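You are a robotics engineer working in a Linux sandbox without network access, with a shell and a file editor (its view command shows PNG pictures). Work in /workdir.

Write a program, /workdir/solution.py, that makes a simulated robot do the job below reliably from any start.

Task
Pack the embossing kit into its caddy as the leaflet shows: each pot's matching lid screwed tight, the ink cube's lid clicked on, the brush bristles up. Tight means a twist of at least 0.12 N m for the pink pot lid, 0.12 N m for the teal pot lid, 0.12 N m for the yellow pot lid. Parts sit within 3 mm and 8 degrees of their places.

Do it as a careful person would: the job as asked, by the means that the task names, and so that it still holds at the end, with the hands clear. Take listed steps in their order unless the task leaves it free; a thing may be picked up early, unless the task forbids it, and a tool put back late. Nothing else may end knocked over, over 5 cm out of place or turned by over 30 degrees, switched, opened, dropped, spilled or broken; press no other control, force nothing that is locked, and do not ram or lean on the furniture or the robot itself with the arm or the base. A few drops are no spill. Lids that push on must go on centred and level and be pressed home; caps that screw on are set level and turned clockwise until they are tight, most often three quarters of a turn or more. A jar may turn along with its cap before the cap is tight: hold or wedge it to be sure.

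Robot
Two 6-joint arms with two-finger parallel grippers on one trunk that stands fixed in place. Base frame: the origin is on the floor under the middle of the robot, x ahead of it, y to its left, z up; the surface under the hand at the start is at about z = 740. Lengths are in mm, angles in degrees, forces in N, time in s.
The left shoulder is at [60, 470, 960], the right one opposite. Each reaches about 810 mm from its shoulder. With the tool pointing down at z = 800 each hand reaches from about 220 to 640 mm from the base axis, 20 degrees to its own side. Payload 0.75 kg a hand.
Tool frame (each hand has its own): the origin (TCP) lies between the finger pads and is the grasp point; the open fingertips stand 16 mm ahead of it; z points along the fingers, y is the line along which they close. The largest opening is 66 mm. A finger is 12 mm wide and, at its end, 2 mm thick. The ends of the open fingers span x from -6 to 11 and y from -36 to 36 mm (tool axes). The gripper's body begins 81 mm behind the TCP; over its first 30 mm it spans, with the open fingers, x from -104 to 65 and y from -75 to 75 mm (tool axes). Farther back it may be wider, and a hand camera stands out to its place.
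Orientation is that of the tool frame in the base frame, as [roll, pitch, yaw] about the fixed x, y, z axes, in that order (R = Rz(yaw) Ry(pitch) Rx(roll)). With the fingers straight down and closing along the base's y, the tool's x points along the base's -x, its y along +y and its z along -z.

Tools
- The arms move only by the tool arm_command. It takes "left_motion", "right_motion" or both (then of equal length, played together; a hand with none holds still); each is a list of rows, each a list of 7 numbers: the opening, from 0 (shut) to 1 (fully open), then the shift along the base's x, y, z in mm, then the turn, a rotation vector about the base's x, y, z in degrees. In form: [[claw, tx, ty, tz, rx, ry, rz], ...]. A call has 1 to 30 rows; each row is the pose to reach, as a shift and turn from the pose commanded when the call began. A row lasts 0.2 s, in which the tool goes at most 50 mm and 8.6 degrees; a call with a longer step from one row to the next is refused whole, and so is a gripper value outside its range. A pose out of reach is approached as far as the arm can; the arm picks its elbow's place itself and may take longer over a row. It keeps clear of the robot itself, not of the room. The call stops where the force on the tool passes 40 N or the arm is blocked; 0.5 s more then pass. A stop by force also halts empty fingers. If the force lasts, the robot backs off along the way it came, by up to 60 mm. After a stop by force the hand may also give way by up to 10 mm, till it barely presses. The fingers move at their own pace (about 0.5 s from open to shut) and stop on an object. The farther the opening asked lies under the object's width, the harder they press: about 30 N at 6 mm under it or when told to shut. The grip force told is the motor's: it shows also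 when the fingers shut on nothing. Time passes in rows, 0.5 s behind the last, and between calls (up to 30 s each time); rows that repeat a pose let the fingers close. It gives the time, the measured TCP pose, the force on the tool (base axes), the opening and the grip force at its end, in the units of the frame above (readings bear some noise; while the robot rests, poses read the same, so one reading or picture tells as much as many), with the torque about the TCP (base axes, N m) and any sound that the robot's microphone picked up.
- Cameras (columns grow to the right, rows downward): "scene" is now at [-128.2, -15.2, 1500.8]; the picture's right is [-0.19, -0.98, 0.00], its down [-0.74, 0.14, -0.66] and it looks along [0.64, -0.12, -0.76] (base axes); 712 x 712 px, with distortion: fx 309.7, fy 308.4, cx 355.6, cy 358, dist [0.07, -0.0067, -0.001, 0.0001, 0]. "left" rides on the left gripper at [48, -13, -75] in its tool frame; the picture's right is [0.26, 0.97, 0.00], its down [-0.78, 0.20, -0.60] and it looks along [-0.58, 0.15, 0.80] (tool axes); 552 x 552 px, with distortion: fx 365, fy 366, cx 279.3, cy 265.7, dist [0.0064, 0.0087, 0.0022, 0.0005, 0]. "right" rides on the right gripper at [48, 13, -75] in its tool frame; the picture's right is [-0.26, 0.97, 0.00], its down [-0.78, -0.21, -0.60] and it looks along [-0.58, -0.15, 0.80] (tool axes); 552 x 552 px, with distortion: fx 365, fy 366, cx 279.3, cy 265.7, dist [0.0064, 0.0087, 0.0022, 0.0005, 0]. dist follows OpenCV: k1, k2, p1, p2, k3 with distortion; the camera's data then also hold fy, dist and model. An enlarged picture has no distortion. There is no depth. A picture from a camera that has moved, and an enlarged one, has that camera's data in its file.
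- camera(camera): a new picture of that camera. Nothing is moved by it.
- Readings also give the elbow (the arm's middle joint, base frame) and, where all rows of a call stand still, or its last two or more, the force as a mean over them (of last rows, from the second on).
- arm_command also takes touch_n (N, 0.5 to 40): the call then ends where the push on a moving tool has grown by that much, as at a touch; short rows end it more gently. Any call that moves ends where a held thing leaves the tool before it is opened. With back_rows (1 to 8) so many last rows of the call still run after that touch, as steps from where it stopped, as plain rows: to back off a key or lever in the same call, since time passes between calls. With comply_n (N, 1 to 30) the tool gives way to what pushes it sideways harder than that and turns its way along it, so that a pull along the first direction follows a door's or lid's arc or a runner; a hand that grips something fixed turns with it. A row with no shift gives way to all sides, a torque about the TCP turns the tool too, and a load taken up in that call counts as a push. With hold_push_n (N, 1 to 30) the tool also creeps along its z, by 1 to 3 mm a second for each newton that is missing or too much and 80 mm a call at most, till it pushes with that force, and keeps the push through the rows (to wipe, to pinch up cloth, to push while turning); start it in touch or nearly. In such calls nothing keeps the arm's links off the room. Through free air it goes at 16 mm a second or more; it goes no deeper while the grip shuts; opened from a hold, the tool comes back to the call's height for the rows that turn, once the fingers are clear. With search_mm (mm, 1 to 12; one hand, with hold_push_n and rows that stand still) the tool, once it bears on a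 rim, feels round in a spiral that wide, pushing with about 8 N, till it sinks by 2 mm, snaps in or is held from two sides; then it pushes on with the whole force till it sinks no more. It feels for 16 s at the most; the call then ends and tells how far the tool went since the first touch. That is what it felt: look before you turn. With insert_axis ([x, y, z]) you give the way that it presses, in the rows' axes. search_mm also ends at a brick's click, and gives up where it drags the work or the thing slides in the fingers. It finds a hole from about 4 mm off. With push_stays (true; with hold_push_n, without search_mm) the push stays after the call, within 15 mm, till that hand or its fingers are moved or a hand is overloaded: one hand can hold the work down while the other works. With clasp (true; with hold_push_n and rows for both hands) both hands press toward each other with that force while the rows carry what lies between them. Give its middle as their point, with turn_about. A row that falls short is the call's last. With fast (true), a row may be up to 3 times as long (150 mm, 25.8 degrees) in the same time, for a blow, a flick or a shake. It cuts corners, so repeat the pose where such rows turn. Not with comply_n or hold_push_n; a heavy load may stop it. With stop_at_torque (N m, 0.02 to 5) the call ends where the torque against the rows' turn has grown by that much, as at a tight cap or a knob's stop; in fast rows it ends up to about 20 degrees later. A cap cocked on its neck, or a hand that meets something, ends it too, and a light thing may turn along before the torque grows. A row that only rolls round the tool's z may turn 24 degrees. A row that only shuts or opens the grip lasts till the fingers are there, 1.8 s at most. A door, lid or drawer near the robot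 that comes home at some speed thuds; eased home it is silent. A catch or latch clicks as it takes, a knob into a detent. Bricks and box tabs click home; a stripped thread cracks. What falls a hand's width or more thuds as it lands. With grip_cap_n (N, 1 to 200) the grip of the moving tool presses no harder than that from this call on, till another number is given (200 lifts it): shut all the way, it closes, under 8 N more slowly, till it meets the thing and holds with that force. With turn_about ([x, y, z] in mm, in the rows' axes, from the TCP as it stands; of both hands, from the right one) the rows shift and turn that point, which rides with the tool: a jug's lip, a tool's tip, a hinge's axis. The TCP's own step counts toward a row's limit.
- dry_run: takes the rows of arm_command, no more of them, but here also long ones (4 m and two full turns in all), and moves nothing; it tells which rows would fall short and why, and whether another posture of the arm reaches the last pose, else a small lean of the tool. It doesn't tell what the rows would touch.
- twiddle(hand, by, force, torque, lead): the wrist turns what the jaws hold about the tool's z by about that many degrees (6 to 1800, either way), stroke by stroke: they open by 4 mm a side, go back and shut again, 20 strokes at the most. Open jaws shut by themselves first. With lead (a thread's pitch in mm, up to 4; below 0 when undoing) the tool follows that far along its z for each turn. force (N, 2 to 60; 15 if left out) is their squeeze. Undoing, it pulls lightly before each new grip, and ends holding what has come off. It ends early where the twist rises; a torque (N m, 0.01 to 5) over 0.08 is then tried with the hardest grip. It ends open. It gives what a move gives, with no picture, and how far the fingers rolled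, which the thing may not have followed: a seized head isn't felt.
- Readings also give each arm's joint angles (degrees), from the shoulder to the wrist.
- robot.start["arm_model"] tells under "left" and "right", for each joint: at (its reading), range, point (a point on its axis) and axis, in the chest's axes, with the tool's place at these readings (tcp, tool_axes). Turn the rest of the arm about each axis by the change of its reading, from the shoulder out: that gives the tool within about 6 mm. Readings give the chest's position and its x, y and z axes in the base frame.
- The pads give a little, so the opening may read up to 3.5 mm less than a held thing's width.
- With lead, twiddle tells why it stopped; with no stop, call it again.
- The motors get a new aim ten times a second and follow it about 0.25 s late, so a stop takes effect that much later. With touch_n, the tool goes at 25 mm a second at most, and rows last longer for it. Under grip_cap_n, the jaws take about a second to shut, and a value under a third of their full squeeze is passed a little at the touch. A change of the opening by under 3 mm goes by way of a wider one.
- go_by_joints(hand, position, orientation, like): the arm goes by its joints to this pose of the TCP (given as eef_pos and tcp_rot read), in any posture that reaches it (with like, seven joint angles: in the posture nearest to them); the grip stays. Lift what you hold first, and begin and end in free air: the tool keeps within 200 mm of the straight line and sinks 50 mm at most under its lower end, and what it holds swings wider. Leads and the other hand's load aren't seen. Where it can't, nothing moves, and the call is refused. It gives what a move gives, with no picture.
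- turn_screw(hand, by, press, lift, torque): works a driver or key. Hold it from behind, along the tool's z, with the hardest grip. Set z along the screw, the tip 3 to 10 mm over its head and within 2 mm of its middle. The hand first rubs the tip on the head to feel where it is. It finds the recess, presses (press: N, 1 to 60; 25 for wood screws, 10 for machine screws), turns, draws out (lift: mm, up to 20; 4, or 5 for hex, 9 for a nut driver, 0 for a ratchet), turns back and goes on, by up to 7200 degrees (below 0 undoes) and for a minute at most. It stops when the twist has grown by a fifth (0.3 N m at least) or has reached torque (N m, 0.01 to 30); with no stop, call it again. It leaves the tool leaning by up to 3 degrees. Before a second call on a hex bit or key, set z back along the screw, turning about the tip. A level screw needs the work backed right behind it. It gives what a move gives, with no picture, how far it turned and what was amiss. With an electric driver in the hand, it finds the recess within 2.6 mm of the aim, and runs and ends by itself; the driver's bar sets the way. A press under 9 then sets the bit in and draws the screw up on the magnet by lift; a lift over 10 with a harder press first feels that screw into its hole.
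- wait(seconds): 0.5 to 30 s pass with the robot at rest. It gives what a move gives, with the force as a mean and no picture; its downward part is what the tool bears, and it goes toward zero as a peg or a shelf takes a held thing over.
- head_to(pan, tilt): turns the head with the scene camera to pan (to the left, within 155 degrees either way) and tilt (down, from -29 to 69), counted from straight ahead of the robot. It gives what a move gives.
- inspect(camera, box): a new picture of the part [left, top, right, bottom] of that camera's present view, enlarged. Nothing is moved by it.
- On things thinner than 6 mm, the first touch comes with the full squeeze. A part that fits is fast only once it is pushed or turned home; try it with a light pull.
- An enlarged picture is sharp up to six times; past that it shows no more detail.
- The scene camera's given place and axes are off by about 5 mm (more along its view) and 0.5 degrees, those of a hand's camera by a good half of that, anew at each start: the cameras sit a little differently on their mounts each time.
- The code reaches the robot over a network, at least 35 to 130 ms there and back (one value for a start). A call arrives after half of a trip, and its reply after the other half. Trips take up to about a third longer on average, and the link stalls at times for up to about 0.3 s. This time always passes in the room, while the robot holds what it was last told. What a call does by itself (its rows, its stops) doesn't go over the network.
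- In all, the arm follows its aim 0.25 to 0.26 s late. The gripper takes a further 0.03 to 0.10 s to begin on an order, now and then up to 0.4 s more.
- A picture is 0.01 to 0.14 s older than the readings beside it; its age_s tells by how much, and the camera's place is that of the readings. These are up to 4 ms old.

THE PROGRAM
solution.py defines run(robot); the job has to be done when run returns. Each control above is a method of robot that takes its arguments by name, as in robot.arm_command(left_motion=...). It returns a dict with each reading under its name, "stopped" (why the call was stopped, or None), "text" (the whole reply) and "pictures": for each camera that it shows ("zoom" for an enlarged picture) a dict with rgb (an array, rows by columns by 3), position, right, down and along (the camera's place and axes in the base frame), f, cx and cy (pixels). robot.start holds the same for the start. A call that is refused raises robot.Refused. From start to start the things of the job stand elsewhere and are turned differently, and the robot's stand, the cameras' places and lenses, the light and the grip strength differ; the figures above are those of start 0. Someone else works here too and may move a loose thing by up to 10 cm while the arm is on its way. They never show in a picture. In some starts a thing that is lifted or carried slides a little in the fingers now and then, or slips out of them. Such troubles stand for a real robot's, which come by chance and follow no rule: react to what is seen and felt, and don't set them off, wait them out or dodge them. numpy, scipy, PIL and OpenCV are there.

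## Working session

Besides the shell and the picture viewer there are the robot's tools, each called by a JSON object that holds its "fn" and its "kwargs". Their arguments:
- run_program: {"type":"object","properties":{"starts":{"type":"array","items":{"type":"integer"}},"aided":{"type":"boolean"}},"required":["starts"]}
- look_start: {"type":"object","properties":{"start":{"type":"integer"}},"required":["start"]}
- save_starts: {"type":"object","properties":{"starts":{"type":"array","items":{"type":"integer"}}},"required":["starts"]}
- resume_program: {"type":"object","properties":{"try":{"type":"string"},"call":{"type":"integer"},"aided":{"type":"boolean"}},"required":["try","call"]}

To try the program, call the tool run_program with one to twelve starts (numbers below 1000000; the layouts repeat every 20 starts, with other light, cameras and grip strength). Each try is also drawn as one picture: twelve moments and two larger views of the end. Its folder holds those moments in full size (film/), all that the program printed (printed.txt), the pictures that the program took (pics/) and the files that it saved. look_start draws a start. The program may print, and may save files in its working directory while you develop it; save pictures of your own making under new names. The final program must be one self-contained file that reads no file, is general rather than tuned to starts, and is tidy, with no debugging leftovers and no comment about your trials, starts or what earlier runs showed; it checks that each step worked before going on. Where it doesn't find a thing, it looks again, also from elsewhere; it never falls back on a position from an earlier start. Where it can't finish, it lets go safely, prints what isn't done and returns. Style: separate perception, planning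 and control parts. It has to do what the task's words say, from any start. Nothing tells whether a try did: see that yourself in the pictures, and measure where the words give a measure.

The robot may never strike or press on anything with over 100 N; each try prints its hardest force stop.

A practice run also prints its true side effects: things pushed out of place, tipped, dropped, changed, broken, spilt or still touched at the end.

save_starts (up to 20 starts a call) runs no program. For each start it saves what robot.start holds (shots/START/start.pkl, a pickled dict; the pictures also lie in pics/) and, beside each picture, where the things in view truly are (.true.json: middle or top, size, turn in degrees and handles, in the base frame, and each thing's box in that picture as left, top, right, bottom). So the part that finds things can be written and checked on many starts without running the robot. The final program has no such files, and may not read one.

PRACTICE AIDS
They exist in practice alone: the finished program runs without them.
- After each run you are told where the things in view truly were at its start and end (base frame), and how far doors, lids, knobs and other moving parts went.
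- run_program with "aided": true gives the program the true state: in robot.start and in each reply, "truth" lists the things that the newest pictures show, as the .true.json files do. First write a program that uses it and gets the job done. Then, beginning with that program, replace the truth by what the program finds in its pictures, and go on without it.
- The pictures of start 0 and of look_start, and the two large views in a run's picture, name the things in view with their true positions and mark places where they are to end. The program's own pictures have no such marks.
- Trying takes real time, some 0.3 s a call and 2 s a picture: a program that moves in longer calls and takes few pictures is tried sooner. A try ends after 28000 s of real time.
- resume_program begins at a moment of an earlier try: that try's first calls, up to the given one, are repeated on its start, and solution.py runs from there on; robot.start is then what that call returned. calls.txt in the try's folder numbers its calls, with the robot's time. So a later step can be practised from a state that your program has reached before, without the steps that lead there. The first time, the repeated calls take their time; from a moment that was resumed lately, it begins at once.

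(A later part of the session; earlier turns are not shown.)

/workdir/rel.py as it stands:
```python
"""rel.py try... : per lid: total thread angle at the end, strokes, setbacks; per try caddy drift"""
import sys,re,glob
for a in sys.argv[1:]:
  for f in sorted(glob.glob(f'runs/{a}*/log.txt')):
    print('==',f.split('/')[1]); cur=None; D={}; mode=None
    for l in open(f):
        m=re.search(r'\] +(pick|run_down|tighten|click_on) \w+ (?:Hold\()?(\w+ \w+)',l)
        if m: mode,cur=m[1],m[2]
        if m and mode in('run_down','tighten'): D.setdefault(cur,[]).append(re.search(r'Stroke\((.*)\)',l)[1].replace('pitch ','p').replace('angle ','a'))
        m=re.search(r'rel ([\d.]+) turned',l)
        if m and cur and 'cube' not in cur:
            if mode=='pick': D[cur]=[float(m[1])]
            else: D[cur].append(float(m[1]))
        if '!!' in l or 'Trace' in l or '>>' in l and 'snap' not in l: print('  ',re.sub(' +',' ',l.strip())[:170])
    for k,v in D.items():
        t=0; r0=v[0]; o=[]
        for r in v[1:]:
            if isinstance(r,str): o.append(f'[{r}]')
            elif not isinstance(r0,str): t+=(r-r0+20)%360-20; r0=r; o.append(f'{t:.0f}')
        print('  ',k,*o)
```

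{"fn": "run_program", "kwargs": {"starts": [103,112,113,114,117,119,121,123,125,128,130,131], "aided": true}}

```text
start 103: the program ran to its end; ended at 1255 s after 685 calls; force stops 0; side effects: none; picture: runs/061_start103/film.png
truly, at the start (base frame, mm): kit caddy middle [463.0, 40.0, 760.0], turned 92.0 degrees; pink powder pot middle [421.0, 282.0, 773.0], turned 116.0 degrees; teal powder pot middle [613.0, 256.0, 768.0], turned 171.0 degrees; yellow powder pot middle [525.0, 392.0, 764.0], turned 125.0 degrees; mini ink cube middle [328.0, 83.0, 763.0], turned -83.0 degrees; dusting brush middle [472.0, -319.0, 803.0], turned 91.0 degrees; pink pot lid middle [581.0, -110.0, 755.0], turned 73.0 degrees; teal pot lid middle [423.0, -413.0, 746.0], turned 50.0 degrees; yellow pot lid middle [360.0, -260.0, 755.0], turned 91.0 degrees; ink cube lid middle [581.0, -223.0, 755.0], turned -106.0 degrees; embossing kit project board middle [451.0, -4.0, 744.0], turned -89.0 degrees; brush stand middle [472.0, -319.0, 760.0], turned -89.0 degrees
truly, at the end (base frame, mm): kit caddy middle [460.0, 43.0, 760.0], turned 90.0 degrees; pink powder pot middle [429.0, -28.0, 780.0], turned -92.0 degrees; teal powder pot middle [429.0, 43.0, 780.0], turned 84.0 degrees; yellow powder pot middle [428.0, 113.0, 780.0], turned -55.0 degrees; mini ink cube middle [492.0, 7.0, 770.0], turned -90.0 degrees; dusting brush middle [492.0, 112.0, 805.0], turned 62.0 degrees; pink pot lid middle [429.0, -28.0, 801.0], turned -95.0 degrees; teal pot lid middle [429.0, 43.0, 801.0], turned 151.0 degrees; yellow pot lid middle [428.0, 113.0, 801.0], turned -5.0 degrees; ink cube lid middle [492.0, 7.0, 784.0], turned -90.0 degrees; brush stand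 middle [469.0, -320.0, 760.0], turned -89.0 degrees
The kit is packed.
calls 685 clock 1254.6 cpu 72

start 112: the program ran to its end; ended at 1455 s after 841 calls; force stops 0; side effects: none; picture: runs/061_start112/film.png
truly, at the start (base frame, mm): kit caddy middle [487.0, -75.0, 760.0], turned -90.0 degrees; pink powder pot middle [338.0, 152.0, 773.0], turned 147.0 degrees; teal powder pot middle [439.0, 225.0, 773.0], turned -140.0 degrees; yellow powder pot middle [365.0, 0.0, 773.0], turned 59.0 degrees; mini ink cube middle [595.0, 245.0, 763.0], turned -109.0 degrees; dusting brush middle [470.0, -390.0, 803.0], turned 90.0 degrees; pink pot lid middle [475.0, -250.0, 755.0], turned -151.0 degrees; teal pot lid middle [380.0, -401.0, 755.0], turned -86.0 degrees; yellow pot lid middle [369.0, -147.0, 755.0], turned 154.0 degrees; ink cube lid middle [558.0, -241.0, 755.0], turned 124.0 degrees; embossing kit project board middle [455.0, -75.0, 744.0], turned -90.0 degrees; brush stand middle [470.0, -390.0, 760.0], turned -90.0 degrees
truly, at the end (base frame, mm): kit caddy middle [485.0, -77.0, 760.0], turned -92.0 degrees; pink powder pot middle [520.0, -8.0, 780.0], turned 10.0 degrees; teal powder pot middle [517.0, -78.0, 780.0], turned 158.0 degrees; yellow powder pot middle [513.0, -148.0, 780.0], turned -13.0 degrees; mini ink cube middle [453.0, -40.0, 770.0], turned -2.0 degrees; dusting brush middle [450.0, -145.0, 805.0], turned -165.0 degrees; pink pot lid middle [520.0, -8.0, 801.0], turned 149.0 degrees; teal pot lid middle [517.0, -78.0, 801.0], turned -18.0 degrees; yellow pot lid middle [513.0, -148.0, 801.0], turned -10.0 degrees; ink cube lid middle [453.0, -40.0, 784.0], turned 178.0 degrees; brush stand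 middle [469.0, -391.0, 760.0], turned -90.0 degrees
Setback: the teal pot is not where it was
The kit is packed.
calls 841 clock 1454.8 cpu 83

start 113: the program ran to its end; ended at 1404 s after 744 calls; force stops 0; side effects: none; picture: runs/061_start113/film.png
truly, at the start (base frame, mm): kit caddy middle [392.0, -27.0, 760.0], turned 63.0 degrees; pink powder pot middle [340.0, 238.0, 773.0], turned 127.0 degrees; teal powder pot middle [540.0, 236.0, 773.0], turned -179.0 degrees; yellow powder pot middle [556.0, 323.0, 773.0], turned 79.0 degrees; mini ink cube middle [329.0, 176.0, 763.0], turned 87.0 degrees; dusting brush middle [455.0, -346.0, 803.0], turned 90.0 degrees; pink pot lid middle [540.0, -58.0, 755.0], turned 98.0 degrees; teal pot lid middle [599.0, -297.0, 753.0], turned 22.0 degrees; yellow pot lid middle [322.0, -259.0, 755.0], turned 35.0 degrees; ink cube lid middle [450.0, -260.0, 755.0], turned -169.0 degrees; embossing kit project board middle [439.0, -32.0, 744.0], turned -90.0 degrees; brush stand middle [455.0, -346.0, 760.0], turned -90.0 degrees; embossing kit leaflet middle [757.0, 59.0, 873.0], turned -80.0 degrees
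truly, at the end (base frame, mm): kit caddy middle [384.0, -125.0, 760.0], turned 65.0 degrees; pink powder pot middle [326.0, -175.0, 780.0], turned -118.0 degrees; teal powder pot middle [356.0, -112.0, 780.0], turned 75.0 degrees; yellow powder pot middle [386.0, -49.0, 780.0], turned -12.0 degrees; mini ink cube middle [398.0, -172.0, 770.0], turned 155.0 degrees; dusting brush middle [444.0, -76.0, 805.0], turned 153.0 degrees; pink pot lid middle [326.0, -175.0, 801.0], turned -141.0 degrees; teal pot lid middle [356.0, -112.0, 801.0], turned 166.0 degrees; yellow pot lid middle [386.0, -49.0, 801.0], turned -133.0 degrees; ink cube lid middle [398.0, -172.0, 784.0], turned 154.0 degrees; brush stand middle [454.0, -347.0, 760.0], turned -90.0 degrees
Setback: the left hand's views of the caddy don't agree
Setback: the left hand's views of the caddy don't agree
The kit is packed.
calls 744 clock 1403.3 cpu 91

start 114: the program ran to its end; ended at 1299 s after 740 calls; force stops 0; side effects: none; picture: runs/061_start114/film.png
truly, at the start (base frame, mm): kit caddy middle [472.0, -101.0, 760.0], turned 105.0 degrees; pink powder pot middle [324.0, 34.0, 773.0], turned -31.0 degrees; teal powder pot middle [509.0, 182.0, 773.0], turned 146.0 degrees; yellow powder pot middle [370.0, 306.0, 773.0], turned 113.0 degrees; mini ink cube middle [355.0, 188.0, 763.0], turned 106.0 degrees; dusting brush middle [470.0, -340.0, 803.0], turned 90.0 degrees; pink pot lid middle [324.0, -46.0, 755.0], turned -161.0 degrees; teal pot lid middle [520.0, -269.0, 755.0], turned -40.0 degrees; yellow pot lid middle [577.0, -369.0, 755.0], turned -21.0 degrees; ink cube lid middle [357.0, -348.0, 755.0], turned 170.0 degrees; embossing kit project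 board middle [455.0, -25.0, 744.0], turned -90.0 degrees; brush stand middle [470.0, -340.0, 760.0], turned -90.0 degrees
truly, at the end (base frame, mm): kit caddy middle [472.0, -97.0, 760.0], turned 104.0 degrees; pink powder pot middle [459.0, -173.0, 780.0], turned -150.0 degrees; teal powder pot middle [442.0, -104.0, 780.0], turned -63.0 degrees; yellow powder pot middle [424.0, -36.0, 780.0], turned -173.0 degrees; mini ink cube middle [513.0, -124.0, 770.0], turned 104.0 degrees; dusting brush middle [487.0, -21.0, 805.0], turned 174.0 degrees; pink pot lid middle [459.0, -173.0, 801.0], turned -19.0 degrees; teal pot lid middle [442.0, -104.0, 801.0], turned 176.0 degrees; yellow pot lid middle [424.0, -36.0, 801.0], turned 150.0 degrees; ink cube lid middle [513.0, -124.0, 784.0], turned -76.0 degrees; brush stand middle [468.0, -341.0, 760.0], turned -90.0 degrees
Setback: the yellow pot is not where it was
Setback: the fingers meet something on their way down
Setback: the fingers meet something on their way down
The kit is packed.
calls 740 clock 1299.2 cpu 82

start 117: the program ran to its end; ended at 1478 s after 888 calls; force stops 0; side effects: none; picture: runs/061_start117/film.png
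truly, at the start (base frame, mm): kit caddy middle [532.0, -28.0, 760.0], turned 91.0 degrees; pink powder pot middle [573.0, 191.0, 773.0], turned -91.0 degrees; teal powder pot middle [427.0, 59.0, 773.0], turned -79.0 degrees; yellow powder pot middle [398.0, -63.0, 773.0], turned 82.0 degrees; mini ink cube middle [430.0, 257.0, 763.0], turned 147.0 degrees; dusting brush middle [457.0, -334.0, 803.0], turned 88.0 degrees; pink pot lid middle [316.0, -222.0, 755.0], turned -45.0 degrees; teal pot lid middle [545.0, -347.0, 755.0], turned 74.0 degrees; yellow pot lid middle [521.0, -198.0, 755.0], turned -84.0 degrees; ink cube lid middle [404.0, -160.0, 755.0], turned -54.0 degrees; embossing kit project board middle [451.0, -19.0, 744.0], turned -92.0 degrees; brush stand middle [457.0, -334.0, 760.0], turned -92.0 degrees
truly, at the end (base frame, mm): kit caddy middle [529.0, -28.0, 760.0], turned 91.0 degrees; pink powder pot middle [500.0, -98.0, 780.0], turned 138.0 degrees; teal powder pot middle [498.0, -29.0, 780.0], turned -149.0 degrees; yellow powder pot middle [496.0, 41.0, 780.0], turned -34.0 degrees; mini ink cube middle [562.0, -64.0, 770.0], turned 1.0 degrees; dusting brush middle [560.0, 43.0, 805.0], turned -163.0 degrees; pink pot lid middle [500.0, -98.0, 801.0], turned 158.0 degrees; teal pot lid middle [498.0, -29.0, 801.0], turned -125.0 degrees; yellow pot lid middle [496.0, 41.0, 801.0], turned 6.0 degrees; ink cube lid middle [562.0, -64.0, 784.0], turned 1.0 degrees; brush stand middle [455.0, -335.0, 760.0], turned -92.0 degrees
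The kit is packed.
calls 888 clock 1478.0 cpu 79

start 119: the program ran to its end; ended at 1592 s after 976 calls; force stops 0; side effects: none; picture: runs/061_start119/film.png
truly, at the start (base frame, mm): kit caddy middle [527.0, -69.0, 760.0], turned -87.0 degrees; pink powder pot middle [410.0, -51.0, 773.0], turned 33.0 degrees; teal powder pot middle [435.0, 172.0, 773.0], turned -91.0 degrees; yellow powder pot middle [589.0, 118.0, 773.0], turned 114.0 degrees; mini ink cube middle [374.0, 40.0, 763.0], turned -114.0 degrees; dusting brush middle [526.0, -384.0, 803.0], turned 93.0 degrees; pink pot lid middle [388.0, -258.0, 755.0], turned 42.0 degrees; teal pot lid middle [590.0, -242.0, 755.0], turned -175.0 degrees; yellow pot lid middle [654.0, -330.0, 755.0], turned -104.0 degrees; ink cube lid middle [460.0, -249.0, 755.0], turned 102.0 degrees; brush stand middle [526.0, -384.0, 760.0], turned -87.0 degrees; embossing kit project board middle [495.0, -70.0, 744.0], turned -87.0 degrees
truly, at the end (base frame, mm): kit caddy middle [526.0, -63.0, 760.0], turned -88.0 degrees; pink powder pot middle [555.0, 8.0, 780.0], turned 15.0 degrees; teal powder pot middle [557.0, -62.0, 780.0], turned -104.0 degrees; yellow powder pot middle [558.0, -132.0, 780.0], turned 11.0 degrees; mini ink cube middle [492.0, -28.0, 770.0], turned -178.0 degrees; dusting brush middle [494.0, -134.0, 805.0], turned 77.0 degrees; pink pot lid middle [555.0, 8.0, 801.0], turned -1.0 degrees; teal pot lid middle [557.0, -62.0, 801.0], turned 44.0 degrees; yellow pot lid middle [558.0, -132.0, 801.0], turned 74.0 degrees; ink cube lid middle [492.0, -28.0, 784.0], turned 93.0 degrees; brush stand middle [526.0, -384.0, 760.0], turned -87.0 degrees
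Setback: the ink cube lid is not where it was
The kit is packed.
calls 976 clock 1591.5 cpu 84

start 121: the program ran to its end; ended at 1298 s after 718 calls; force stops 0; side effects: none; picture: runs/061_start121/film.png
truly, at the start (base frame, mm): kit caddy middle [459.0, 54.0, 760.0], turned 4.0 degrees; pink powder pot middle [584.0, 243.0, 773.0], turned -89.0 degrees; teal powder pot middle [371.0, 289.0, 773.0], turned -95.0 degrees; yellow powder pot middle [512.0, 383.0, 760.0], turned 1.0 degrees; mini ink cube middle [398.0, 224.0, 763.0], turned 40.0 degrees; dusting brush middle [470.0, -340.0, 803.0], turned 90.0 degrees; pink pot lid middle [472.0, -91.0, 755.0], turned 0.0 degrees; teal pot lid middle [366.0, -206.0, 755.0], turned 89.0 degrees; yellow pot lid middle [501.0, -241.0, 755.0], turned 62.0 degrees; ink cube lid middle [534.0, -328.0, 755.0], turned 155.0 degrees; embossing kit project board middle [455.0, -25.0, 744.0], turned -90.0 degrees; brush stand middle [470.0, -340.0, 760.0], turned -90.0 degrees
truly, at the end (base frame, mm): kit caddy middle [461.0, 57.0, 760.0], turned 3.0 degrees; pink powder pot middle [389.0, 85.0, 780.0], turned 112.0 degrees; teal powder pot middle [459.0, 88.0, 780.0], turned 165.0 degrees; yellow powder pot middle [529.0, 92.0, 780.0], turned 67.0 degrees; mini ink cube middle [426.0, 22.0, 770.0], turned 93.0 degrees; dusting brush middle [532.0, 28.0, 805.0], turned -175.0 degrees; pink pot lid middle [389.0, 85.0, 801.0], turned -151.0 degrees; teal pot lid middle [459.0, 88.0, 801.0], turned 10.0 degrees; yellow pot lid middle [529.0, 92.0, 801.0], turned -94.0 degrees; ink cube lid middle [426.0, 22.0, 784.0], turned 93.0 degrees; brush stand middle [469.0, -340.0, 760.0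], turned -90.0 degrees
The kit is packed.
calls 718 clock 1297.3 cpu 97

start 123: the program ran to its end; ended at 1233 s after 692 calls; force stops 0; side effects: none; picture: runs/061_start123/film.png
truly, at the start (base frame, mm): kit caddy middle [463.0, 40.0, 760.0], turned 92.0 degrees; pink powder pot middle [421.0, 282.0, 773.0], turned 116.0 degrees; teal powder pot middle [613.0, 256.0, 768.0], turned 171.0 degrees; yellow powder pot middle [525.0, 392.0, 764.0], turned 125.0 degrees; mini ink cube middle [328.0, 83.0, 763.0], turned -83.0 degrees; dusting brush middle [472.0, -319.0, 803.0], turned 91.0 degrees; pink pot lid middle [581.0, -110.0, 755.0], turned 73.0 degrees; teal pot lid middle [423.0, -413.0, 746.0], turned 50.0 degrees; yellow pot lid middle [360.0, -260.0, 755.0], turned 91.0 degrees; ink cube lid middle [581.0, -223.0, 755.0], turned -106.0 degrees; embossing kit project board middle [451.0, -4.0, 744.0], turned -89.0 degrees; brush stand middle [472.0, -319.0, 760.0], turned -89.0 degrees
truly, at the end (base frame, mm): kit caddy middle [462.0, 44.0, 760.0], turned 91.0 degrees; pink powder pot middle [432.0, -27.0, 780.0], turned -91.0 degrees; teal powder pot middle [431.0, 43.0, 780.0], turned 55.0 degrees; yellow powder pot middle [429.0, 113.0, 780.0], turned -54.0 degrees; mini ink cube middle [495.0, 9.0, 770.0], turned -179.0 degrees; dusting brush middle [494.0, 114.0, 805.0], turned 61.0 degrees; pink pot lid middle [432.0, -27.0, 801.0], turned -89.0 degrees; teal pot lid middle [431.0, 43.0, 801.0], turned 92.0 degrees; yellow pot lid middle [429.0, 113.0, 801.0], turned -2.0 degrees; ink cube lid middle [495.0, 9.0, 784.0], turned -180.0 degrees; brush stand middle [466.0, -319.0, 760.0], turned -89.0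 degrees
Setback: the teal lid is not where it was
The kit is packed.
calls 692 clock 1233.1 cpu 75

start 125: the program ran to its end; ended at 1345 s after 733 calls; force stops 0; side effects: none; picture: runs/061_start125/film.png
truly, at the start (base frame, mm): kit caddy middle [413.0, -88.0, 760.0], turned -34.0 degrees; pink powder pot middle [415.0, 210.0, 773.0], turned 125.0 degrees; teal powder pot middle [397.0, 69.0, 773.0], turned 107.0 degrees; yellow powder pot middle [289.0, 164.0, 773.0], turned -66.0 degrees; mini ink cube middle [510.0, 206.0, 763.0], turned 116.0 degrees; dusting brush middle [420.0, -390.0, 803.0], turned 90.0 degrees; pink pot lid middle [465.0, -240.0, 755.0], turned 90.0 degrees; teal pot lid middle [337.0, -388.0, 755.0], turned 180.0 degrees; yellow pot lid middle [274.0, -304.0, 755.0], turned 133.0 degrees; ink cube lid middle [366.0, -455.0, 751.0], turned 103.0 degrees; embossing kit project board middle [405.0, -75.0, 744.0], turned -90.0 degrees; brush stand middle [420.0, -390.0, 760.0], turned -90.0 degrees; embossing kit leaflet middle [711.0, -32.0, 873.0], turned -92.0 degrees; teal t-shirt middle [609.0, -578.0, 776.0], its own corners (two of the hem, then the upper outer ends) [[605.0, -499.0, 745.0], [613.0, -571.0, 745.0], [511.0, -627.0, 745.0], [686.0, -523.0, 745.0]], the middle of its top edge [586.0, -662.0, 749.0], 20% lying open
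truly, at the end (base frame, mm): kit caddy middle [405.0, -89.0, 760.0], turned -34.0 degrees; pink powder pot middle [364.0, -23.0, 780.0], turned 60.0 degrees; teal powder pot middle [422.0, -64.0, 780.0], turned -171.0 degrees; yellow powder pot middle [479.0, -103.0, 780.0], turned 121.0 degrees; mini ink cube middle [356.0, -96.0, 770.0], turned 56.0 degrees; dusting brush middle [444.0, -156.0, 805.0], turned -123.0 degrees; pink pot lid middle [364.0, -23.0, 801.0], turned -71.0 degrees; teal pot lid middle [422.0, -64.0, 801.0], turned -127.0 degrees; yellow pot lid middle [479.0, -103.0, 801.0], turned -127.0 degrees; ink cube lid middle [356.0, -96.0, 784.0], turned 146.0 degrees; brush stand middle [419.0, -390.0, 760.0], turned -90.0 degrees; teal t-shirt middle [609.0, -578.0, 776.0], its own corners (two of the hem, then the upper outer ends) [[605.0, -499.0, 745.0], [613.0, -571.0, 745.0], [511.0, -627.0, 745.0], [686.0, -523.0, 745.0]], the middle of its top edge [586.0, -662.0, 749.0], 20% lying open; shirt basket middle [600.0, -575.0, 765.0], turned -180.0 degrees
Setback: the teal pot is not where it was
Setback: the teal pot is not where it was
The kit is packed.
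calls 733 clock 1344.3 cpu 96

start 128: the program ran to its end; ended at 1472 s after 893 calls; force stops 0; side effects: none; picture: runs/061_start128/film.png
truly, at the start (base frame, mm): kit caddy middle [501.0, -55.0, 760.0], turned -90.0 degrees; pink powder pot middle [344.0, -38.0, 773.0], turned -126.0 degrees; teal powder pot middle [403.0, 277.0, 773.0], turned 107.0 degrees; yellow powder pot middle [558.0, 274.0, 773.0], turned 51.0 degrees; mini ink cube middle [451.0, 210.0, 763.0], turned 37.0 degrees; dusting brush middle [484.0, -369.0, 803.0], turned 90.0 degrees; pink pot lid middle [501.0, -199.0, 755.0], turned 0.0 degrees; teal pot lid middle [478.0, -287.0, 755.0], turned -179.0 degrees; yellow pot lid middle [405.0, -245.0, 755.0], turned -159.0 degrees; ink cube lid middle [581.0, -366.0, 755.0], turned 154.0 degrees; embossing kit project board middle [469.0, -54.0, 744.0], turned -90.0 degrees; brush stand middle [484.0, -369.0, 760.0], turned -90.0 degrees
truly, at the end (base frame, mm): kit caddy middle [502.0, -49.0, 760.0], turned -91.0 degrees; pink powder pot middle [533.0, 21.0, 780.0], turned 119.0 degrees; teal powder pot middle [533.0, -50.0, 780.0], turned 75.0 degrees; yellow powder pot middle [532.0, -120.0, 780.0], turned -118.0 degrees; mini ink cube middle [469.0, -12.0, 770.0], turned -91.0 degrees; dusting brush middle [467.0, -119.0, 805.0], turned 133.0 degrees; pink pot lid middle [533.0, 21.0, 801.0], turned 139.0 degrees; teal pot lid middle [533.0, -50.0, 801.0], turned 83.0 degrees; yellow pot lid middle [532.0, -120.0, 801.0], turned 101.0 degrees; ink cube lid middle [469.0, -12.0, 784.0], turned -1.0 degrees; brush stand middle [482.0, -371.0, 760.0], turned -90.0 degrees
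The kit is packed.
calls 893 clock 1472.1 cpu 78

start 130: the program ran to its end; ended at 1448 s after 862 calls; force stops 0; side effects: none; picture: runs/061_start130/film.png
truly, at the start (base frame, mm): kit caddy middle [488.0, 63.0, 760.0], turned -110.0 degrees; pink powder pot middle [311.0, 185.0, 773.0], turned 157.0 degrees; teal powder pot middle [540.0, 349.0, 769.0], turned -69.0 degrees; yellow powder pot middle [508.0, 246.0, 773.0], turned -163.0 degrees; mini ink cube middle [417.0, 294.0, 763.0], turned 16.0 degrees; dusting brush middle [431.0, -338.0, 803.0], turned 87.0 degrees; pink pot lid middle [579.0, -309.0, 752.0], turned 132.0 degrees; teal pot lid middle [319.0, -13.0, 755.0], turned -51.0 degrees; yellow pot lid middle [323.0, -184.0, 755.0], turned -21.0 degrees; ink cube lid middle [309.0, -102.0, 755.0], turned -59.0 degrees; embossing kit project board middle [432.0, -23.0, 744.0], turned -93.0 degrees; brush stand middle [431.0, -338.0, 760.0], turned -93.0 degrees
truly, at the end (base frame, mm): kit caddy middle [489.0, 65.0, 760.0], turned -110.0 degrees; pink powder pot middle [542.0, 120.0, 780.0], turned 11.0 degrees; teal powder pot middle [517.0, 55.0, 780.0], turned 66.0 degrees; yellow powder pot middle [494.0, -11.0, 780.0], turned -62.0 degrees; mini ink cube middle [470.0, 111.0, 770.0], turned -20.0 degrees; dusting brush middle [433.0, 11.0, 805.0], turned -154.0 degrees; pink pot lid middle [542.0, 120.0, 801.0], turned 0.0 degrees; teal pot lid middle [517.0, 55.0, 801.0], turned 62.0 degrees; yellow pot lid middle [494.0, -11.0, 801.0], turned -71.0 degrees; ink cube lid middle [470.0, 111.0, 784.0], turned -20.0 degrees; brush stand middle [431.0, -338.0, 760.0], turned -93.0 degrees
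Setback: the yellow pot is not where it was
The kit is packed.
calls 862 clock 1448.1 cpu 81

start 131: the program ran to its end; ended at 1692 s after 1013 calls; force stops 0; side effects: none; picture: runs/061_start131/film.png
truly, at the start (base frame, mm): kit caddy middle [512.0, 22.0, 760.0], turned -90.0 degrees; pink powder pot middle [368.0, 97.0, 773.0], turned 22.0 degrees; teal powder pot middle [485.0, 169.0, 773.0], turned -90.0 degrees; yellow powder pot middle [494.0, 311.0, 773.0], turned -112.0 degrees; mini ink cube middle [402.0, 280.0, 763.0], turned 141.0 degrees; dusting brush middle [497.0, -293.0, 803.0], turned 90.0 degrees; pink pot lid middle [350.0, -92.0, 755.0], turned -33.0 degrees; teal pot lid middle [382.0, 24.0, 755.0], turned 134.0 degrees; yellow pot lid middle [413.0, -299.0, 755.0], turned 120.0 degrees; ink cube lid middle [619.0, -169.0, 755.0], turned -176.0 degrees; embossing kit project board middle [480.0, 22.0, 744.0], turned -90.0 degrees; brush stand middle [497.0, -293.0, 760.0], turned -90.0 degrees
truly, at the end (base frame, mm): kit caddy middle [512.0, 23.0, 760.0], turned -91.0 degrees; pink powder pot middle [543.0, 93.0, 780.0], turned -50.0 degrees; teal powder pot middle [542.0, 23.0, 780.0], turned -145.0 degrees; yellow powder pot middle [541.0, -47.0, 780.0], turned 103.0 degrees; mini ink cube middle [479.0, 60.0, 770.0], turned 89.0 degrees; dusting brush middle [477.0, -46.0, 805.0], turned 157.0 degrees; pink pot lid middle [543.0, 93.0, 801.0], turned 120.0 degrees; teal pot lid middle [542.0, 23.0, 801.0], turned 20.0 degrees; yellow pot lid middle [541.0, -47.0, 801.0], turned 66.0 degrees; ink cube lid middle [479.0, 60.0, 784.0], turned -92.0 degrees; brush stand middle [497.0, -292.0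, 760.0], turned -90.0 degrees
The kit is packed.
calls 1013 clock 1691.2 cpu 81
```

```bash
cd /workdir && python rel.py 061; grep -c draw_caddy runs/061*/log.txt; grep -c "click_on" runs/061*/log.txt; python drift.py 061 | tail -14
```

```text
== 061_start103
   pink lid [right p0 a270] 266 432 [right p-20 a36] 449 450 449
   teal lid [left p0 a270] 266 435 [left p-20 a36] 450 450 450
   yellow lid [left p0 a270] 266 435 [left p-15 a36] 450 451 450 450
== 061_start112
   [ 95 237.0] !! measure the teal pot is not where it was
   pink lid [right p-30 a42] 39 81 117 159 201 242 283 326 366 407 430 [right p-30 a36] 450 450 449 450
   teal lid [right p-20 a72] 71 141 212 280 351 422 432 [right p-20 a36] 451 450 451
   yellow lid [right p0 a270] 245 416 [right p-15 a36] 444 450 450
== 061_start113
   [ 47 142.6] !! calibrate the left hand's views of the caddy don't agree
   [ 68 216.8] !! calibrate the left hand's views of the caddy don't agree
   pink lid [right p0 a270] 254 422 [right p-15 a36] 450 450 450
   teal lid [right p0 a270] 260 423 [right p-15 a36] 451 450 450 451
   yellow lid [right p0 a270] 265 433 [left p-20 a36] 450 450 450
== 061_start114
   [ 129 290.8] !! measure the yellow pot is not where it was
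   [ 638 1151.2] !! come_down the fingers meet something on their way down
   [ 651 1172.1] !! come_down the fingers meet something on their way down
   pink lid [right p0 a270] 264 431 [right p-15 a36] 451 451 451
   teal lid [right p0 a270] 264 433 [right p-15 a36] 451 450 451
   yellow lid [right p0 a270] 266 432 [right p-15 a36] 449 449 450
== 061_start117
   pink lid [right p0 a270] 265 433 [right p-20 a36] 449 449 449
   teal lid [right p-20 a60] 59 117 172 231 288 343 400 424 [right p-20 a36] 444 450 449
   yellow lid [left p-20 a66] 64 129 192 256 320 385 432 [left p-20 a36] 450 450 450 450
== 061_start119
   [ 888 1457.8] !! measure the ink cube lid is not where it was
   pink lid [left p-40 a42] 41 81 122 164 205 246 288 328 368 409 433 [left p-35 a36] 450 450 450
   teal lid [right p-30 a48] 47 95 141 189 236 284 331 378 425 431 [right p-30 a36] 450 450 449
   yellow lid [right p-20 a66] 65 130 193 258 324 390 431 [right p-20 a36] 449 450 450
== 061_start121
   pink lid [left p0 a270] 261 433 [left p-15 a36] 451 450 450 451
   teal lid [left p0 a270] 254 429 [left p-15 a36] 449 450 450
   yellow lid [left p-10 a84] 83 167 250 333 416 436 [left p-20 a36] 450 451 451
== 061_start123
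   [ 284 556.3] !! measure the teal lid is not where it was
   pink lid [right p0 a270] 266 437 [right p-20 a36] 451 451 451
   teal lid [left p0 a270] 266 432 [left p-20 a36] 450 450 450 450
   yellow lid [left p0 a270] 265 435 [left p-15 a36] 451 451 451 451
== 061_start125
   [ 140 321.1] !! measure the teal pot is not where it was
   [ 146 340.2] !! measure the teal pot is not where it was
   pink lid [right p0 a270] 260 429 [left p-20 a36] 450 450 450
   teal lid [right p0 a270] 256 428 [right p-15 a36] 449 449 449
   yellow lid [right p0 a270] 253 422 [right p-15 a36] 449 450 450
== 061_start128
   pink lid [left p-30 a42] 41 83 124 165 207 248 289 330 371 411 431 [left p-30 a36] 449 450 449
   teal lid [right p-20 a54] 53 106 159 212 265 317 371 424 431 [right p-25 a36] 449 449 450
   yellow lid [right p0 a270] 265 435 [right p-20 a36] 450 450 450
== 061_start130
   [ 128 268.9] !! measure the yellow pot is not where it was
   pink lid [left p-10 a84] 82 164 245 326 408 431 [left p-20 a36] 450 451 450
   teal lid [left p-20 a66] 66 130 196 261 325 389 432 [left p-20 a36] 450 451 450 450
   yellow lid [right p-20 a54] 53 106 160 213 267 320 373 426 434 [right p-25 a36] 450 450 451
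== 061_start131
   pink lid [left p-20 a66] 64 129 194 259 324 390 432 [left p-20 a36] 450 450 450 450
   teal lid [left p-30 a42] 40 81 121 162 203 244 283 325 365 406 430 [left p-30 a36] 450 450 450
   yellow lid [right p-30 a54] 53 105 157 211 264 316 369 422 432 [right p-30 a36] 450 450 450
runs/061_start103/log.txt:0
runs/061_start112/log.txt:0
runs/061_start113/log.txt:0
runs/061_start114/log.txt:0
runs/061_start117/log.txt:0
runs/061_start119/log.txt:0
runs/061_start121/log.txt:0
runs/061_start123/log.txt:0
runs/061_start125/log.txt:0
runs/061_start128/log.txt:0
runs/061_start130/log.txt:0
runs/061_start131/log.txt:0
runs/061_start103/log.txt:1
runs/061_start112/log.txt:1
runs/061_start113/log.txt:1
runs/061_start114/log.txt:0
runs/061_start117/log.txt:1
runs/061_start119/log.txt:1
runs/061_start121/log.txt:1
runs/061_start123/log.txt:1
runs/061_start125/log.txt:1
runs/061_start128/log.txt:0
runs/061_start130/log.txt:1
runs/061_start131/log.txt:1
061_start103 {'caddy': [-3.0, 3.0, -2.0], 'board': [-1.0, 0.0, 0.0], 'stand': [-3.0, -1.0, 0.0]} | put[1, 2, -2] run_down[-1, 1, 0] tighten[-2, -1, 0] pick[-1, 1, 0]
061_start112 {'caddy': [-2.0, -2.0, -2.0], 'board': [-1.0, 0.0, 0.0], 'stand': [-1.0, -1.0, 0.0]} | put[4, 3, -1] run_down[-3, -3, -1] tighten[-2, -2, 0] click_on[-1, 0, 0]
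061_start113 {'caddy': [-8.0, -98.0, 2.0], 'board': [-1.0, 0.0, 0.0], 'stand': [-1.0, -1.0, 0.0]} | calibrate[-5, -95, 2] put[-2, -1, 0] run_down[0, 0, 0] tighten[-1, -2, 0]
061_start114 {'caddy': [0.0, 4.0, -1.0], 'board': [-1.0, 0.0, 0.0], 'stand': [-2.0, -1.0, 0.0]} | put[4, 9, -1] run_down[-1, -1, -1] tighten[-3, -4, 1]
061_start117 {'caddy': [-3.0, 0.0, 0.0], 'board': [-1.0, 0.0, 0.0], 'stand': [-2.0, -1.0, 0.0]} | put[2, 0, -1] tighten[-3, 0, 0] run_down[-2, 0, 1]
061_start119 {'caddy': [-1.0, 6.0, -1.0], 'stand': [0.0, 0.0, 0.0], 'board': [0.0, 0.0, 0.0]} | put[0, 5, 0] run_down[0, 2, 0] tighten[-1, -1, -1]
061_start121 {'caddy': [2.0, 3.0, -1.0], 'board': [0.0, 0.0, 0.0], 'stand': [-1.0, 0.0, 0.0]} | put[2, 2, -1] tighten[-1, 2, 0] run_down[1, 0, 0] pick[0, -1, 0]
061_start123 {'caddy': [-1.0, 4.0, -1.0], 'board': [-3.0, 1.0, 0.0], 'stand': [-6.0, 0.0, 0.0]} | put[2, 3, -1] run_down[-1, 1, 0] tighten[-1, -1, 0] pick[-1, 1, 0]
061_start125 {'caddy': [-8.0, -1.0, 0.0], 'board': [-1.0, 0.0, 0.0], 'stand': [-1.0, 0.0, 0.0]} | put[0, 3, 0] pick[-2, -1, 0] run_down[-3, -3, 0] tighten[-3, 0, 0]
061_start128 {'caddy': [1.0, 6.0, -1.0], 'board': [0.0, 0.0, 0.0], 'stand': [-2.0, -2.0, 0.0]} | put[6, 4, 0] run_down[-2, 1, -1] tighten[-3, 1, 0]
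061_start130 {'caddy': [1.0, 2.0, 0.0], 'board': [0.0, 1.0, 0.0], 'stand': [0.0, 0.0, 0.0]} | put[3, 2, 0] run_down[-1, 0, 0] tighten[-1, 0, 0]
061_start131 {'caddy': [0.0, 1.0, -1.0], 'board': [-1.0, 0.0, 0.0], 'stand': [0.0, 1.0, 0.0]} | put[3, 0, 0] run_down[-1, 0, -1] tighten[-2, 1, 0]
```

```bash
cd /workdir && cat src/e_eyes.py
```

```text
# ---------------------------------------------------------------- perception: the table and what is on it

class World:
    """What is believed to be where."""

    def __init__(self):
        self.platform = Thing("robot's platform", [Solid((430, 1250), 0, 95)])
        self.platform.frame = pose([-35, 0, TABLE + 47.5])
        self.board = Thing("board", [Solid((300, 720), 8.9, 9, SLATE)], [Solid((300, 720), 0, 9)])
        self.leaflet, self.caddy = Leaflet(), Caddy()
        basket = [Solid((180, 140), 50, 75, TEAL, weight=0), Solid((292, 224), 0, 50, WHITE)]
        self.basket = Thing("basket", basket, [Solid((300, 230), 0, 50), Solid(140, 50, 115)])
        self.stand = Thing("brush stand", [Solid((48, 48), 0, 22, RED), Solid(8, 22, 50, weight=0)])
        self.pots = [make_pot(name, colour) for name, colour in POWDERS.items()]
        self.lids = [make_lid(name, pot) for name, pot in zip(POWDERS, self.pots)]
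        self.cube, self.brush = make_cube(), make_brush()
        self.cube_lid = make_cube_lid(self.cube)
        self.parts = [*self.pots, *self.lids, self.cube, self.cube_lid, self.brush]
        self.things = [self.platform, self.board, self.leaflet, self.basket, self.caddy, self.stand, *self.parts]

    def besides(self, *things):
        return [thing for thing in self.things if thing not in things and thing.frame is not None]

    def distance(self, points, *ignored, table=True):
        """From each point to the table or the nearest thing on it, up to a hand's width."""
        flat = np.reshape(points, (-1, 3))
        nearest = np.minimum(flat[:, 2] - TABLE * table, 110)
        for thing in self.besides(*ignored):
            near = np.sum((flat - thing.frame[:3, 3]) ** 2, 1) < (thing.radius + nearest) ** 2
            if near.any():
                nearest[near] = np.minimum(nearest[near], thing.distance(flat[near]))
        return nearest.reshape(np.shape(points)[:-1])

    def ground(self, points, thing):
        """The height at which a thing would rest under each point."""
        height = np.full(np.shape(points)[:-1], TABLE)
        bases = [self.board, self.caddy] if thing in self.parts else [self.board] * (thing in (self.caddy, self.stand))
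        for base in bases:
            over = np.all(np.abs(apply(inverse(base.frame), points))[..., :2] < base.hull[0].half[:2], -1)
            height[over] = base.frame[2, 3] + base.height / 2
        if thing in self.parts and over.any():
            local = apply(inverse(self.caddy.frame), points) * [1, 1, 0]
            for hole in self.caddy.throats:
                height[hole.distance(local) < (-1 if thing.under else 2)] = self.caddy.frame[2, 3] + Caddy.FLOOR
        return height

    def move(self, thing, frame):
        """Give a thing a new pose; the caddy takes along what sits in it."""
        if thing is self.caddy:
            for part in [*filter(self.sits, self.parts)]:
                part.frame = frame @ inverse(thing.frame) @ part.frame
        thing.frame = frame

    def place_of(self, part):
        return self.caddy.frame @ pose(part.place)

    def sockets(self, thing):
        """The poses in which something holds the thing upright."""
        sockets = []
        if thing in self.parts and self.caddy.frame is not None and (not thing.under or self.sits(thing.under)):
            sockets.append(self.place_of(thing))
        if thing is self.brush and self.stand.frame is not None:
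            sockets.append(self.stand.frame @ pose(Z * (thing.height / 2 - 6.5)))
        return sockets

    def sits(self, part):
        """Whether a part is at its place, or a lid ready to be fastened there."""
        if part.frame is None or self.caddy.frame is None:
            return False
        off = inverse(part.nearest_like(self.place_of(part), part.frame)) @ part.frame
        angle = lean(off) if part.round else np.linalg.norm(turn_of(off))
        return np.hypot(*off[:2, 3]) < 3 and angle < 6 and abs(off[2, 3]) < (7 if part.under else 3)

    def covered(self, thing):
        """Whether a thing sits at its place and its lid, which would hide it, is not seen elsewhere."""
        return any(lid.frame is None or np.linalg.norm((lid.frame - self.place_of(lid))[:3, 3]) < 20
                   for lid in self.parts if lid.under is thing and self.sits(thing))

    def taken(self, frame, thing):
        """Whether a thing in this pose would lie inside another part."""
        return any(other in self.parts and other.distance(frame[:3, 3]) < -7 for other in self.besides(thing))

    def settle(self, thing, fit):
        """Correct a fit by the knowledge that the thing stands in a socket or rests on the ground."""
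        for socket in self.sockets(thing):
            play = spread_of([1, 1, 3 if thing.under else 1], [2, 2, 50 if thing.round else 2])
            socket = thing.nearest_like(socket, fit.frame)
            miss = step_between(fit.frame, socket)
            if miss @ np.linalg.solve(fit.spread + play, miss) < 20:
                fit.frame, fit.credit = fuse(fit.frame, fit.spread, socket, play), 0.22
                return fit
        sizes, axes = np.linalg.eigh(fit.spread[:3, :3])
        level = levelled(fit.frame, thing.round)
        flat = np.linalg.norm(step_between(fit.frame, level)) < np.clip(180 / thing.radius, 1.5, 6)
        frame = level if flat else fit.frame
        steps = np.arange(-90, 90, 0.25)
        points = apply(frame, thing.cage[::3]) + steps[:, None, None] * axes[:, 2]
        gaps = np.min(points[..., 2] - self.ground(points, thing), 1)
        costs = np.where((gaps > 4) & (thing is not self.caddy), 16, gaps ** 2) + steps ** 2 / sizes[2]
        best = np.argmin(costs)
        if gaps[best] < 4:
            rest = nudged(frame, steps[best] * axes[:, 2] - gaps[best] * Z)
            fit.frame = fuse(fit.frame, fit.spread, rest, LYING_FLAT if flat else spread_of([50, 50, 2], 50))
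        fit.doubt = costs[best] / 150
        fit.credit = 0.12 * self.bears(thing, fit.frame) + 0.06 * fit.frame[2, 2] + 0.04 * flat
        return fit

    def bears(self, thing, frame):
        """Whether a thing in this pose is propped up on all sides."""
        points = apply(frame, thing.cage)
        props = points[self.distance(points, thing) < 2.5] - frame[:3, 3]
        return len(props) > 0 and (props[:, :2] @ COMPASS.T).max(0).min() > 3


LYING_FLAT = spread_of([50, 50, 0.5], [0.2, 0.2, 50])
UPRIGHT = spread_of([50, 50, 0.1], [0.05, 0.05, 20])
STRAY = 170         # how far from the board parts are sought


def levelled(frame, rolls=False):
    """The frame turned to lie flat on its lowest face, or on its side if it rolls."""
    upmost = max([*frame[:3, :3].T, *-frame[:3, :3].T], key=lambda axis: axis[2])
    if rolls and abs(frame[2, 2]) < 0.7:
        upmost = unit(Z - frame[2, 2] * frame[:3, 2])
    return nudged(frame, np.r_[0, 0, 0, np.degrees(np.cross(upmost, Z))])


def search(world, view, thing, attitudes, beyond=200):
    """Rough poses of a thing that may be anywhere in a view."""
    cell = min(1.5 * thing.radius, 130)
    spots = grid(np.arange(beyond, 850, cell), np.arange(-750, 550, cell), [TABLE])
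    if thing in world.parts:
        spots = spots[world.board.distance(spots) < STRAY]
    spots[:, 2] = world.ground(spots, thing)
    known = [apply(other.frame, other.cage) for other in world.besides(thing, world.board, world.caddy)]
    return likely_poses(view.without(known), thing, attitudes, spots, cell)


def best_fit(world, view, thing, guesses, leeway, rival=None):
    """The most credible fit near any of some poses, each tried both freely tilted and lying flat."""
    others, fits = world.besides(thing, world.board), [rival or Fit(None)]
    for guess in guesses:
        free = fit_thing(view, thing, guess, others, leeway)
        flat = fit_thing(view, thing, levelled(guess, thing.round), others, leeway, spread_of(12, [1, 1, 12]),
                         [levelled(free.frame, thing.round)], width=3)
        for fit in (fit for fit in (flat, free) if fit.support and not world.taken(fit.frame, thing)):
            if thing in world.lids:
                fit.frame = by_its_hollow(view, fit.frame)
            fits.append(world.settle(thing, fit))
    return max(fits, key=lambda fit: fit.merit)


def find(world, view, thing):
    """The pose of a thing, where it is expected or else anywhere in the view; None if it isn't seen."""
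    fit = best_fit(world, view, thing, [thing.frame] * (thing.frame is not None) + world.sockets(thing), 6)
    fit.credit += 0.05
    for attitudes, enough in zip((thing.attitudes(), *thing.fallen_attitudes()), (0.92, 0.92, 0.8)):
        if fit.merit < enough:
            fit = best_fit(world, view, thing, search(world, view, thing, attitudes), 3 + thing.radius / 6, fit)
    return fit.frame if fit.quality > FOUND else None


def square_around(view, points, margin=4):
    """The square part of a picture that holds these points."""
    pixels, size = view.pixels(points), len(view.rgb)
    low, high = np.clip([pixels.min(0) - margin, pixels.max(0) + margin], 0, size)
    side = int(np.clip((high - low).max(), size / 6, size))
    left, top = np.clip((low + high - side) / 2, 0, size - side).astype(int).tolist()
    return [left, top, left + side, top + side]


def stitched(tiles):
    """One picture from enlarged parts of the same camera's view."""
    focal = np.mean([tile["f"] for tile in tiles])
    corners = np.array([(np.array([[0], [len(tile["rgb"])]]) - [tile["cx"], tile["cy"]]) * focal / tile["f"]
                        for tile in tiles])
    centre = -corners[:, 0].min(0)
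    width, height = (corners[:, 1].max(0) + centre).astype(int).tolist()
    rgb = np.zeros((height, width, 3), np.uint8)
    for tile, corner in zip(tiles, corners[:, 0]):
        cv2.warpAffine(np.ascontiguousarray(tile["rgb"]), np.c_[np.eye(2) * focal / tile["f"], corner + centre],
                       (width, height), rgb, borderMode=cv2.BORDER_TRANSPARENT)
    return dict(rgb=rgb, f=focal, cx=centre[0], cy=centre[1])


def balance_on_board(view, world):
    """The gains with which a picture shows the board, which covers most of the work area, in its usual colour."""
    board = world.board
    if board.frame is None:
        seen = view.rgb_at(grid(range(300, 600, 10), range(-450, 350, 10), [TABLE]))
    else:
        bare = in_view(view, board.frame, board.skin(Z * 1000), world.besides(board))
        seen = view.rgb_at(apply(board.frame, bare[:, :3]))
    return view.gain * BOARD_RGB / np.median(seen, 0) if len(seen) > 15 else view.gain


class HeadCamera:
    """Finds and follows all things from above, while the arms are out of the way."""

    def __init__(self, robot, world):
        self.robot, self.world = robot, world
        picture = robot.start["pictures"]["scene"]
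        self.given = pose_of_camera(picture)
        self.wide, self.gain = View(picture, self.given), np.ones(3)
        self.bearings = itertools.cycle([(-20, 45), (5, 55), (-8, 50)])

    def turn_aside(self):
        """Turn the head, for another view of the table."""
        pan, tilt = next(self.bearings)
        self.robot.head_to(pan=pan, tilt=tilt)
        picture = self.robot.camera(camera="scene")["pictures"]["scene"]
        correction, self.given = inverse(self.given) @ self.wide.frame, pose_of_camera(picture)
        self.wide = View(picture, self.given @ correction)

    def picture(self, *areas):
        return stitched([self.robot.inspect(camera="scene", box=square_around(self.wide, area))["pictures"]["zoom"]
                         for area in areas])

    def view(self, picture):
        platform = self.world.platform
        return View(picture, self.wide.frame, self.gain).without([apply(platform.frame, platform.cage)])

    def find_large(self, view, thing, beyond=0):
        """Find one of the large things, which the black arms may partly hide, beyond some distance ahead."""
        world, view = self.world, view.without_black()
        fits = [fit_thing(view, thing, guess, world.besides(thing, world.board), 30, UPRIGHT)
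                for guess in search(world, view, thing, thing.attitudes(), beyond)]
        best = max(fits, key=lambda fit: fit.support * fit.shown + 0.2 * fit.likeness, default=Fit(None))
        if best.support > 0.5:
            thing.frame = best.frame

    def look_round(self):
        """Find the large things, in a picture of the whole table."""
        world, picture = self.world, self.picture(grid((300, 850), (-750, 550), (TABLE, 800)))
        for _ in range(2):
            self.gain = balance_on_board(self.view(picture), world)
            self.find_large(self.view(picture), world.board)
        if world.board.frame is None:
            raise Setback("the board is not to be seen")
        self.level(self.look_closely())
        view = self.view(picture)
        for thing in (world.leaflet, world.basket):
            self.find_large(view, thing, beyond=world.board.frame[0, 3] + 150)

    def look_closely(self):
        """A sharp view of the board and the table round it."""
        x, y = self.world.board.frame[:2, 3]
        return self.view(self.picture(*(grid((x - 170, x + 260), (y + at - 175, y + at + 175), [TABLE + 20])
                                        for at in (-350, 350, 0))))

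    def level(self, view):
        """Correct the camera's pose so that it sees the board lie flat on the table."""
        board = self.world.board
        guesses = [nudged(board.frame, depth * unit(board.frame[:3, 3] - view.eye)) for depth in (0, -20, 20)]
        seen = max((fit_thing(view, board, guess, self.world.besides(board), 30, width=24) for guess in guesses),
                   key=lambda fit: fit.support).frame
        camera = nudged(view.frame, step_between(seen, levelled(seen)))
        board.frame = camera @ inverse(view.frame) @ seen
        rise = Z * (TABLE + board.height / 2 - board.frame[2, 3])
        board.frame = nudged(board.frame, rise)
        self.wide.frame = nudged(camera, rise)

    def find_caddy(self, view):
        frame = find(self.world, view.without_black(), self.world.caddy)
        if frame is None:
            raise Setback("the caddy is not to be seen")
        self.world.move(self.world.caddy, frame)

    def survey(self):
        """Bring the poses of the caddy and the parts up to date."""
        world, view = self.world, self.look_closely()
        self.find_caddy(view)
        things = [world.stand, *world.parts[::-1]]
        for _ in range(2):
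            for thing in things:
                if not world.covered(thing):
                    thing.frame = find(world, view, thing)
            things = [thing for thing in things if thing.frame is None]
```

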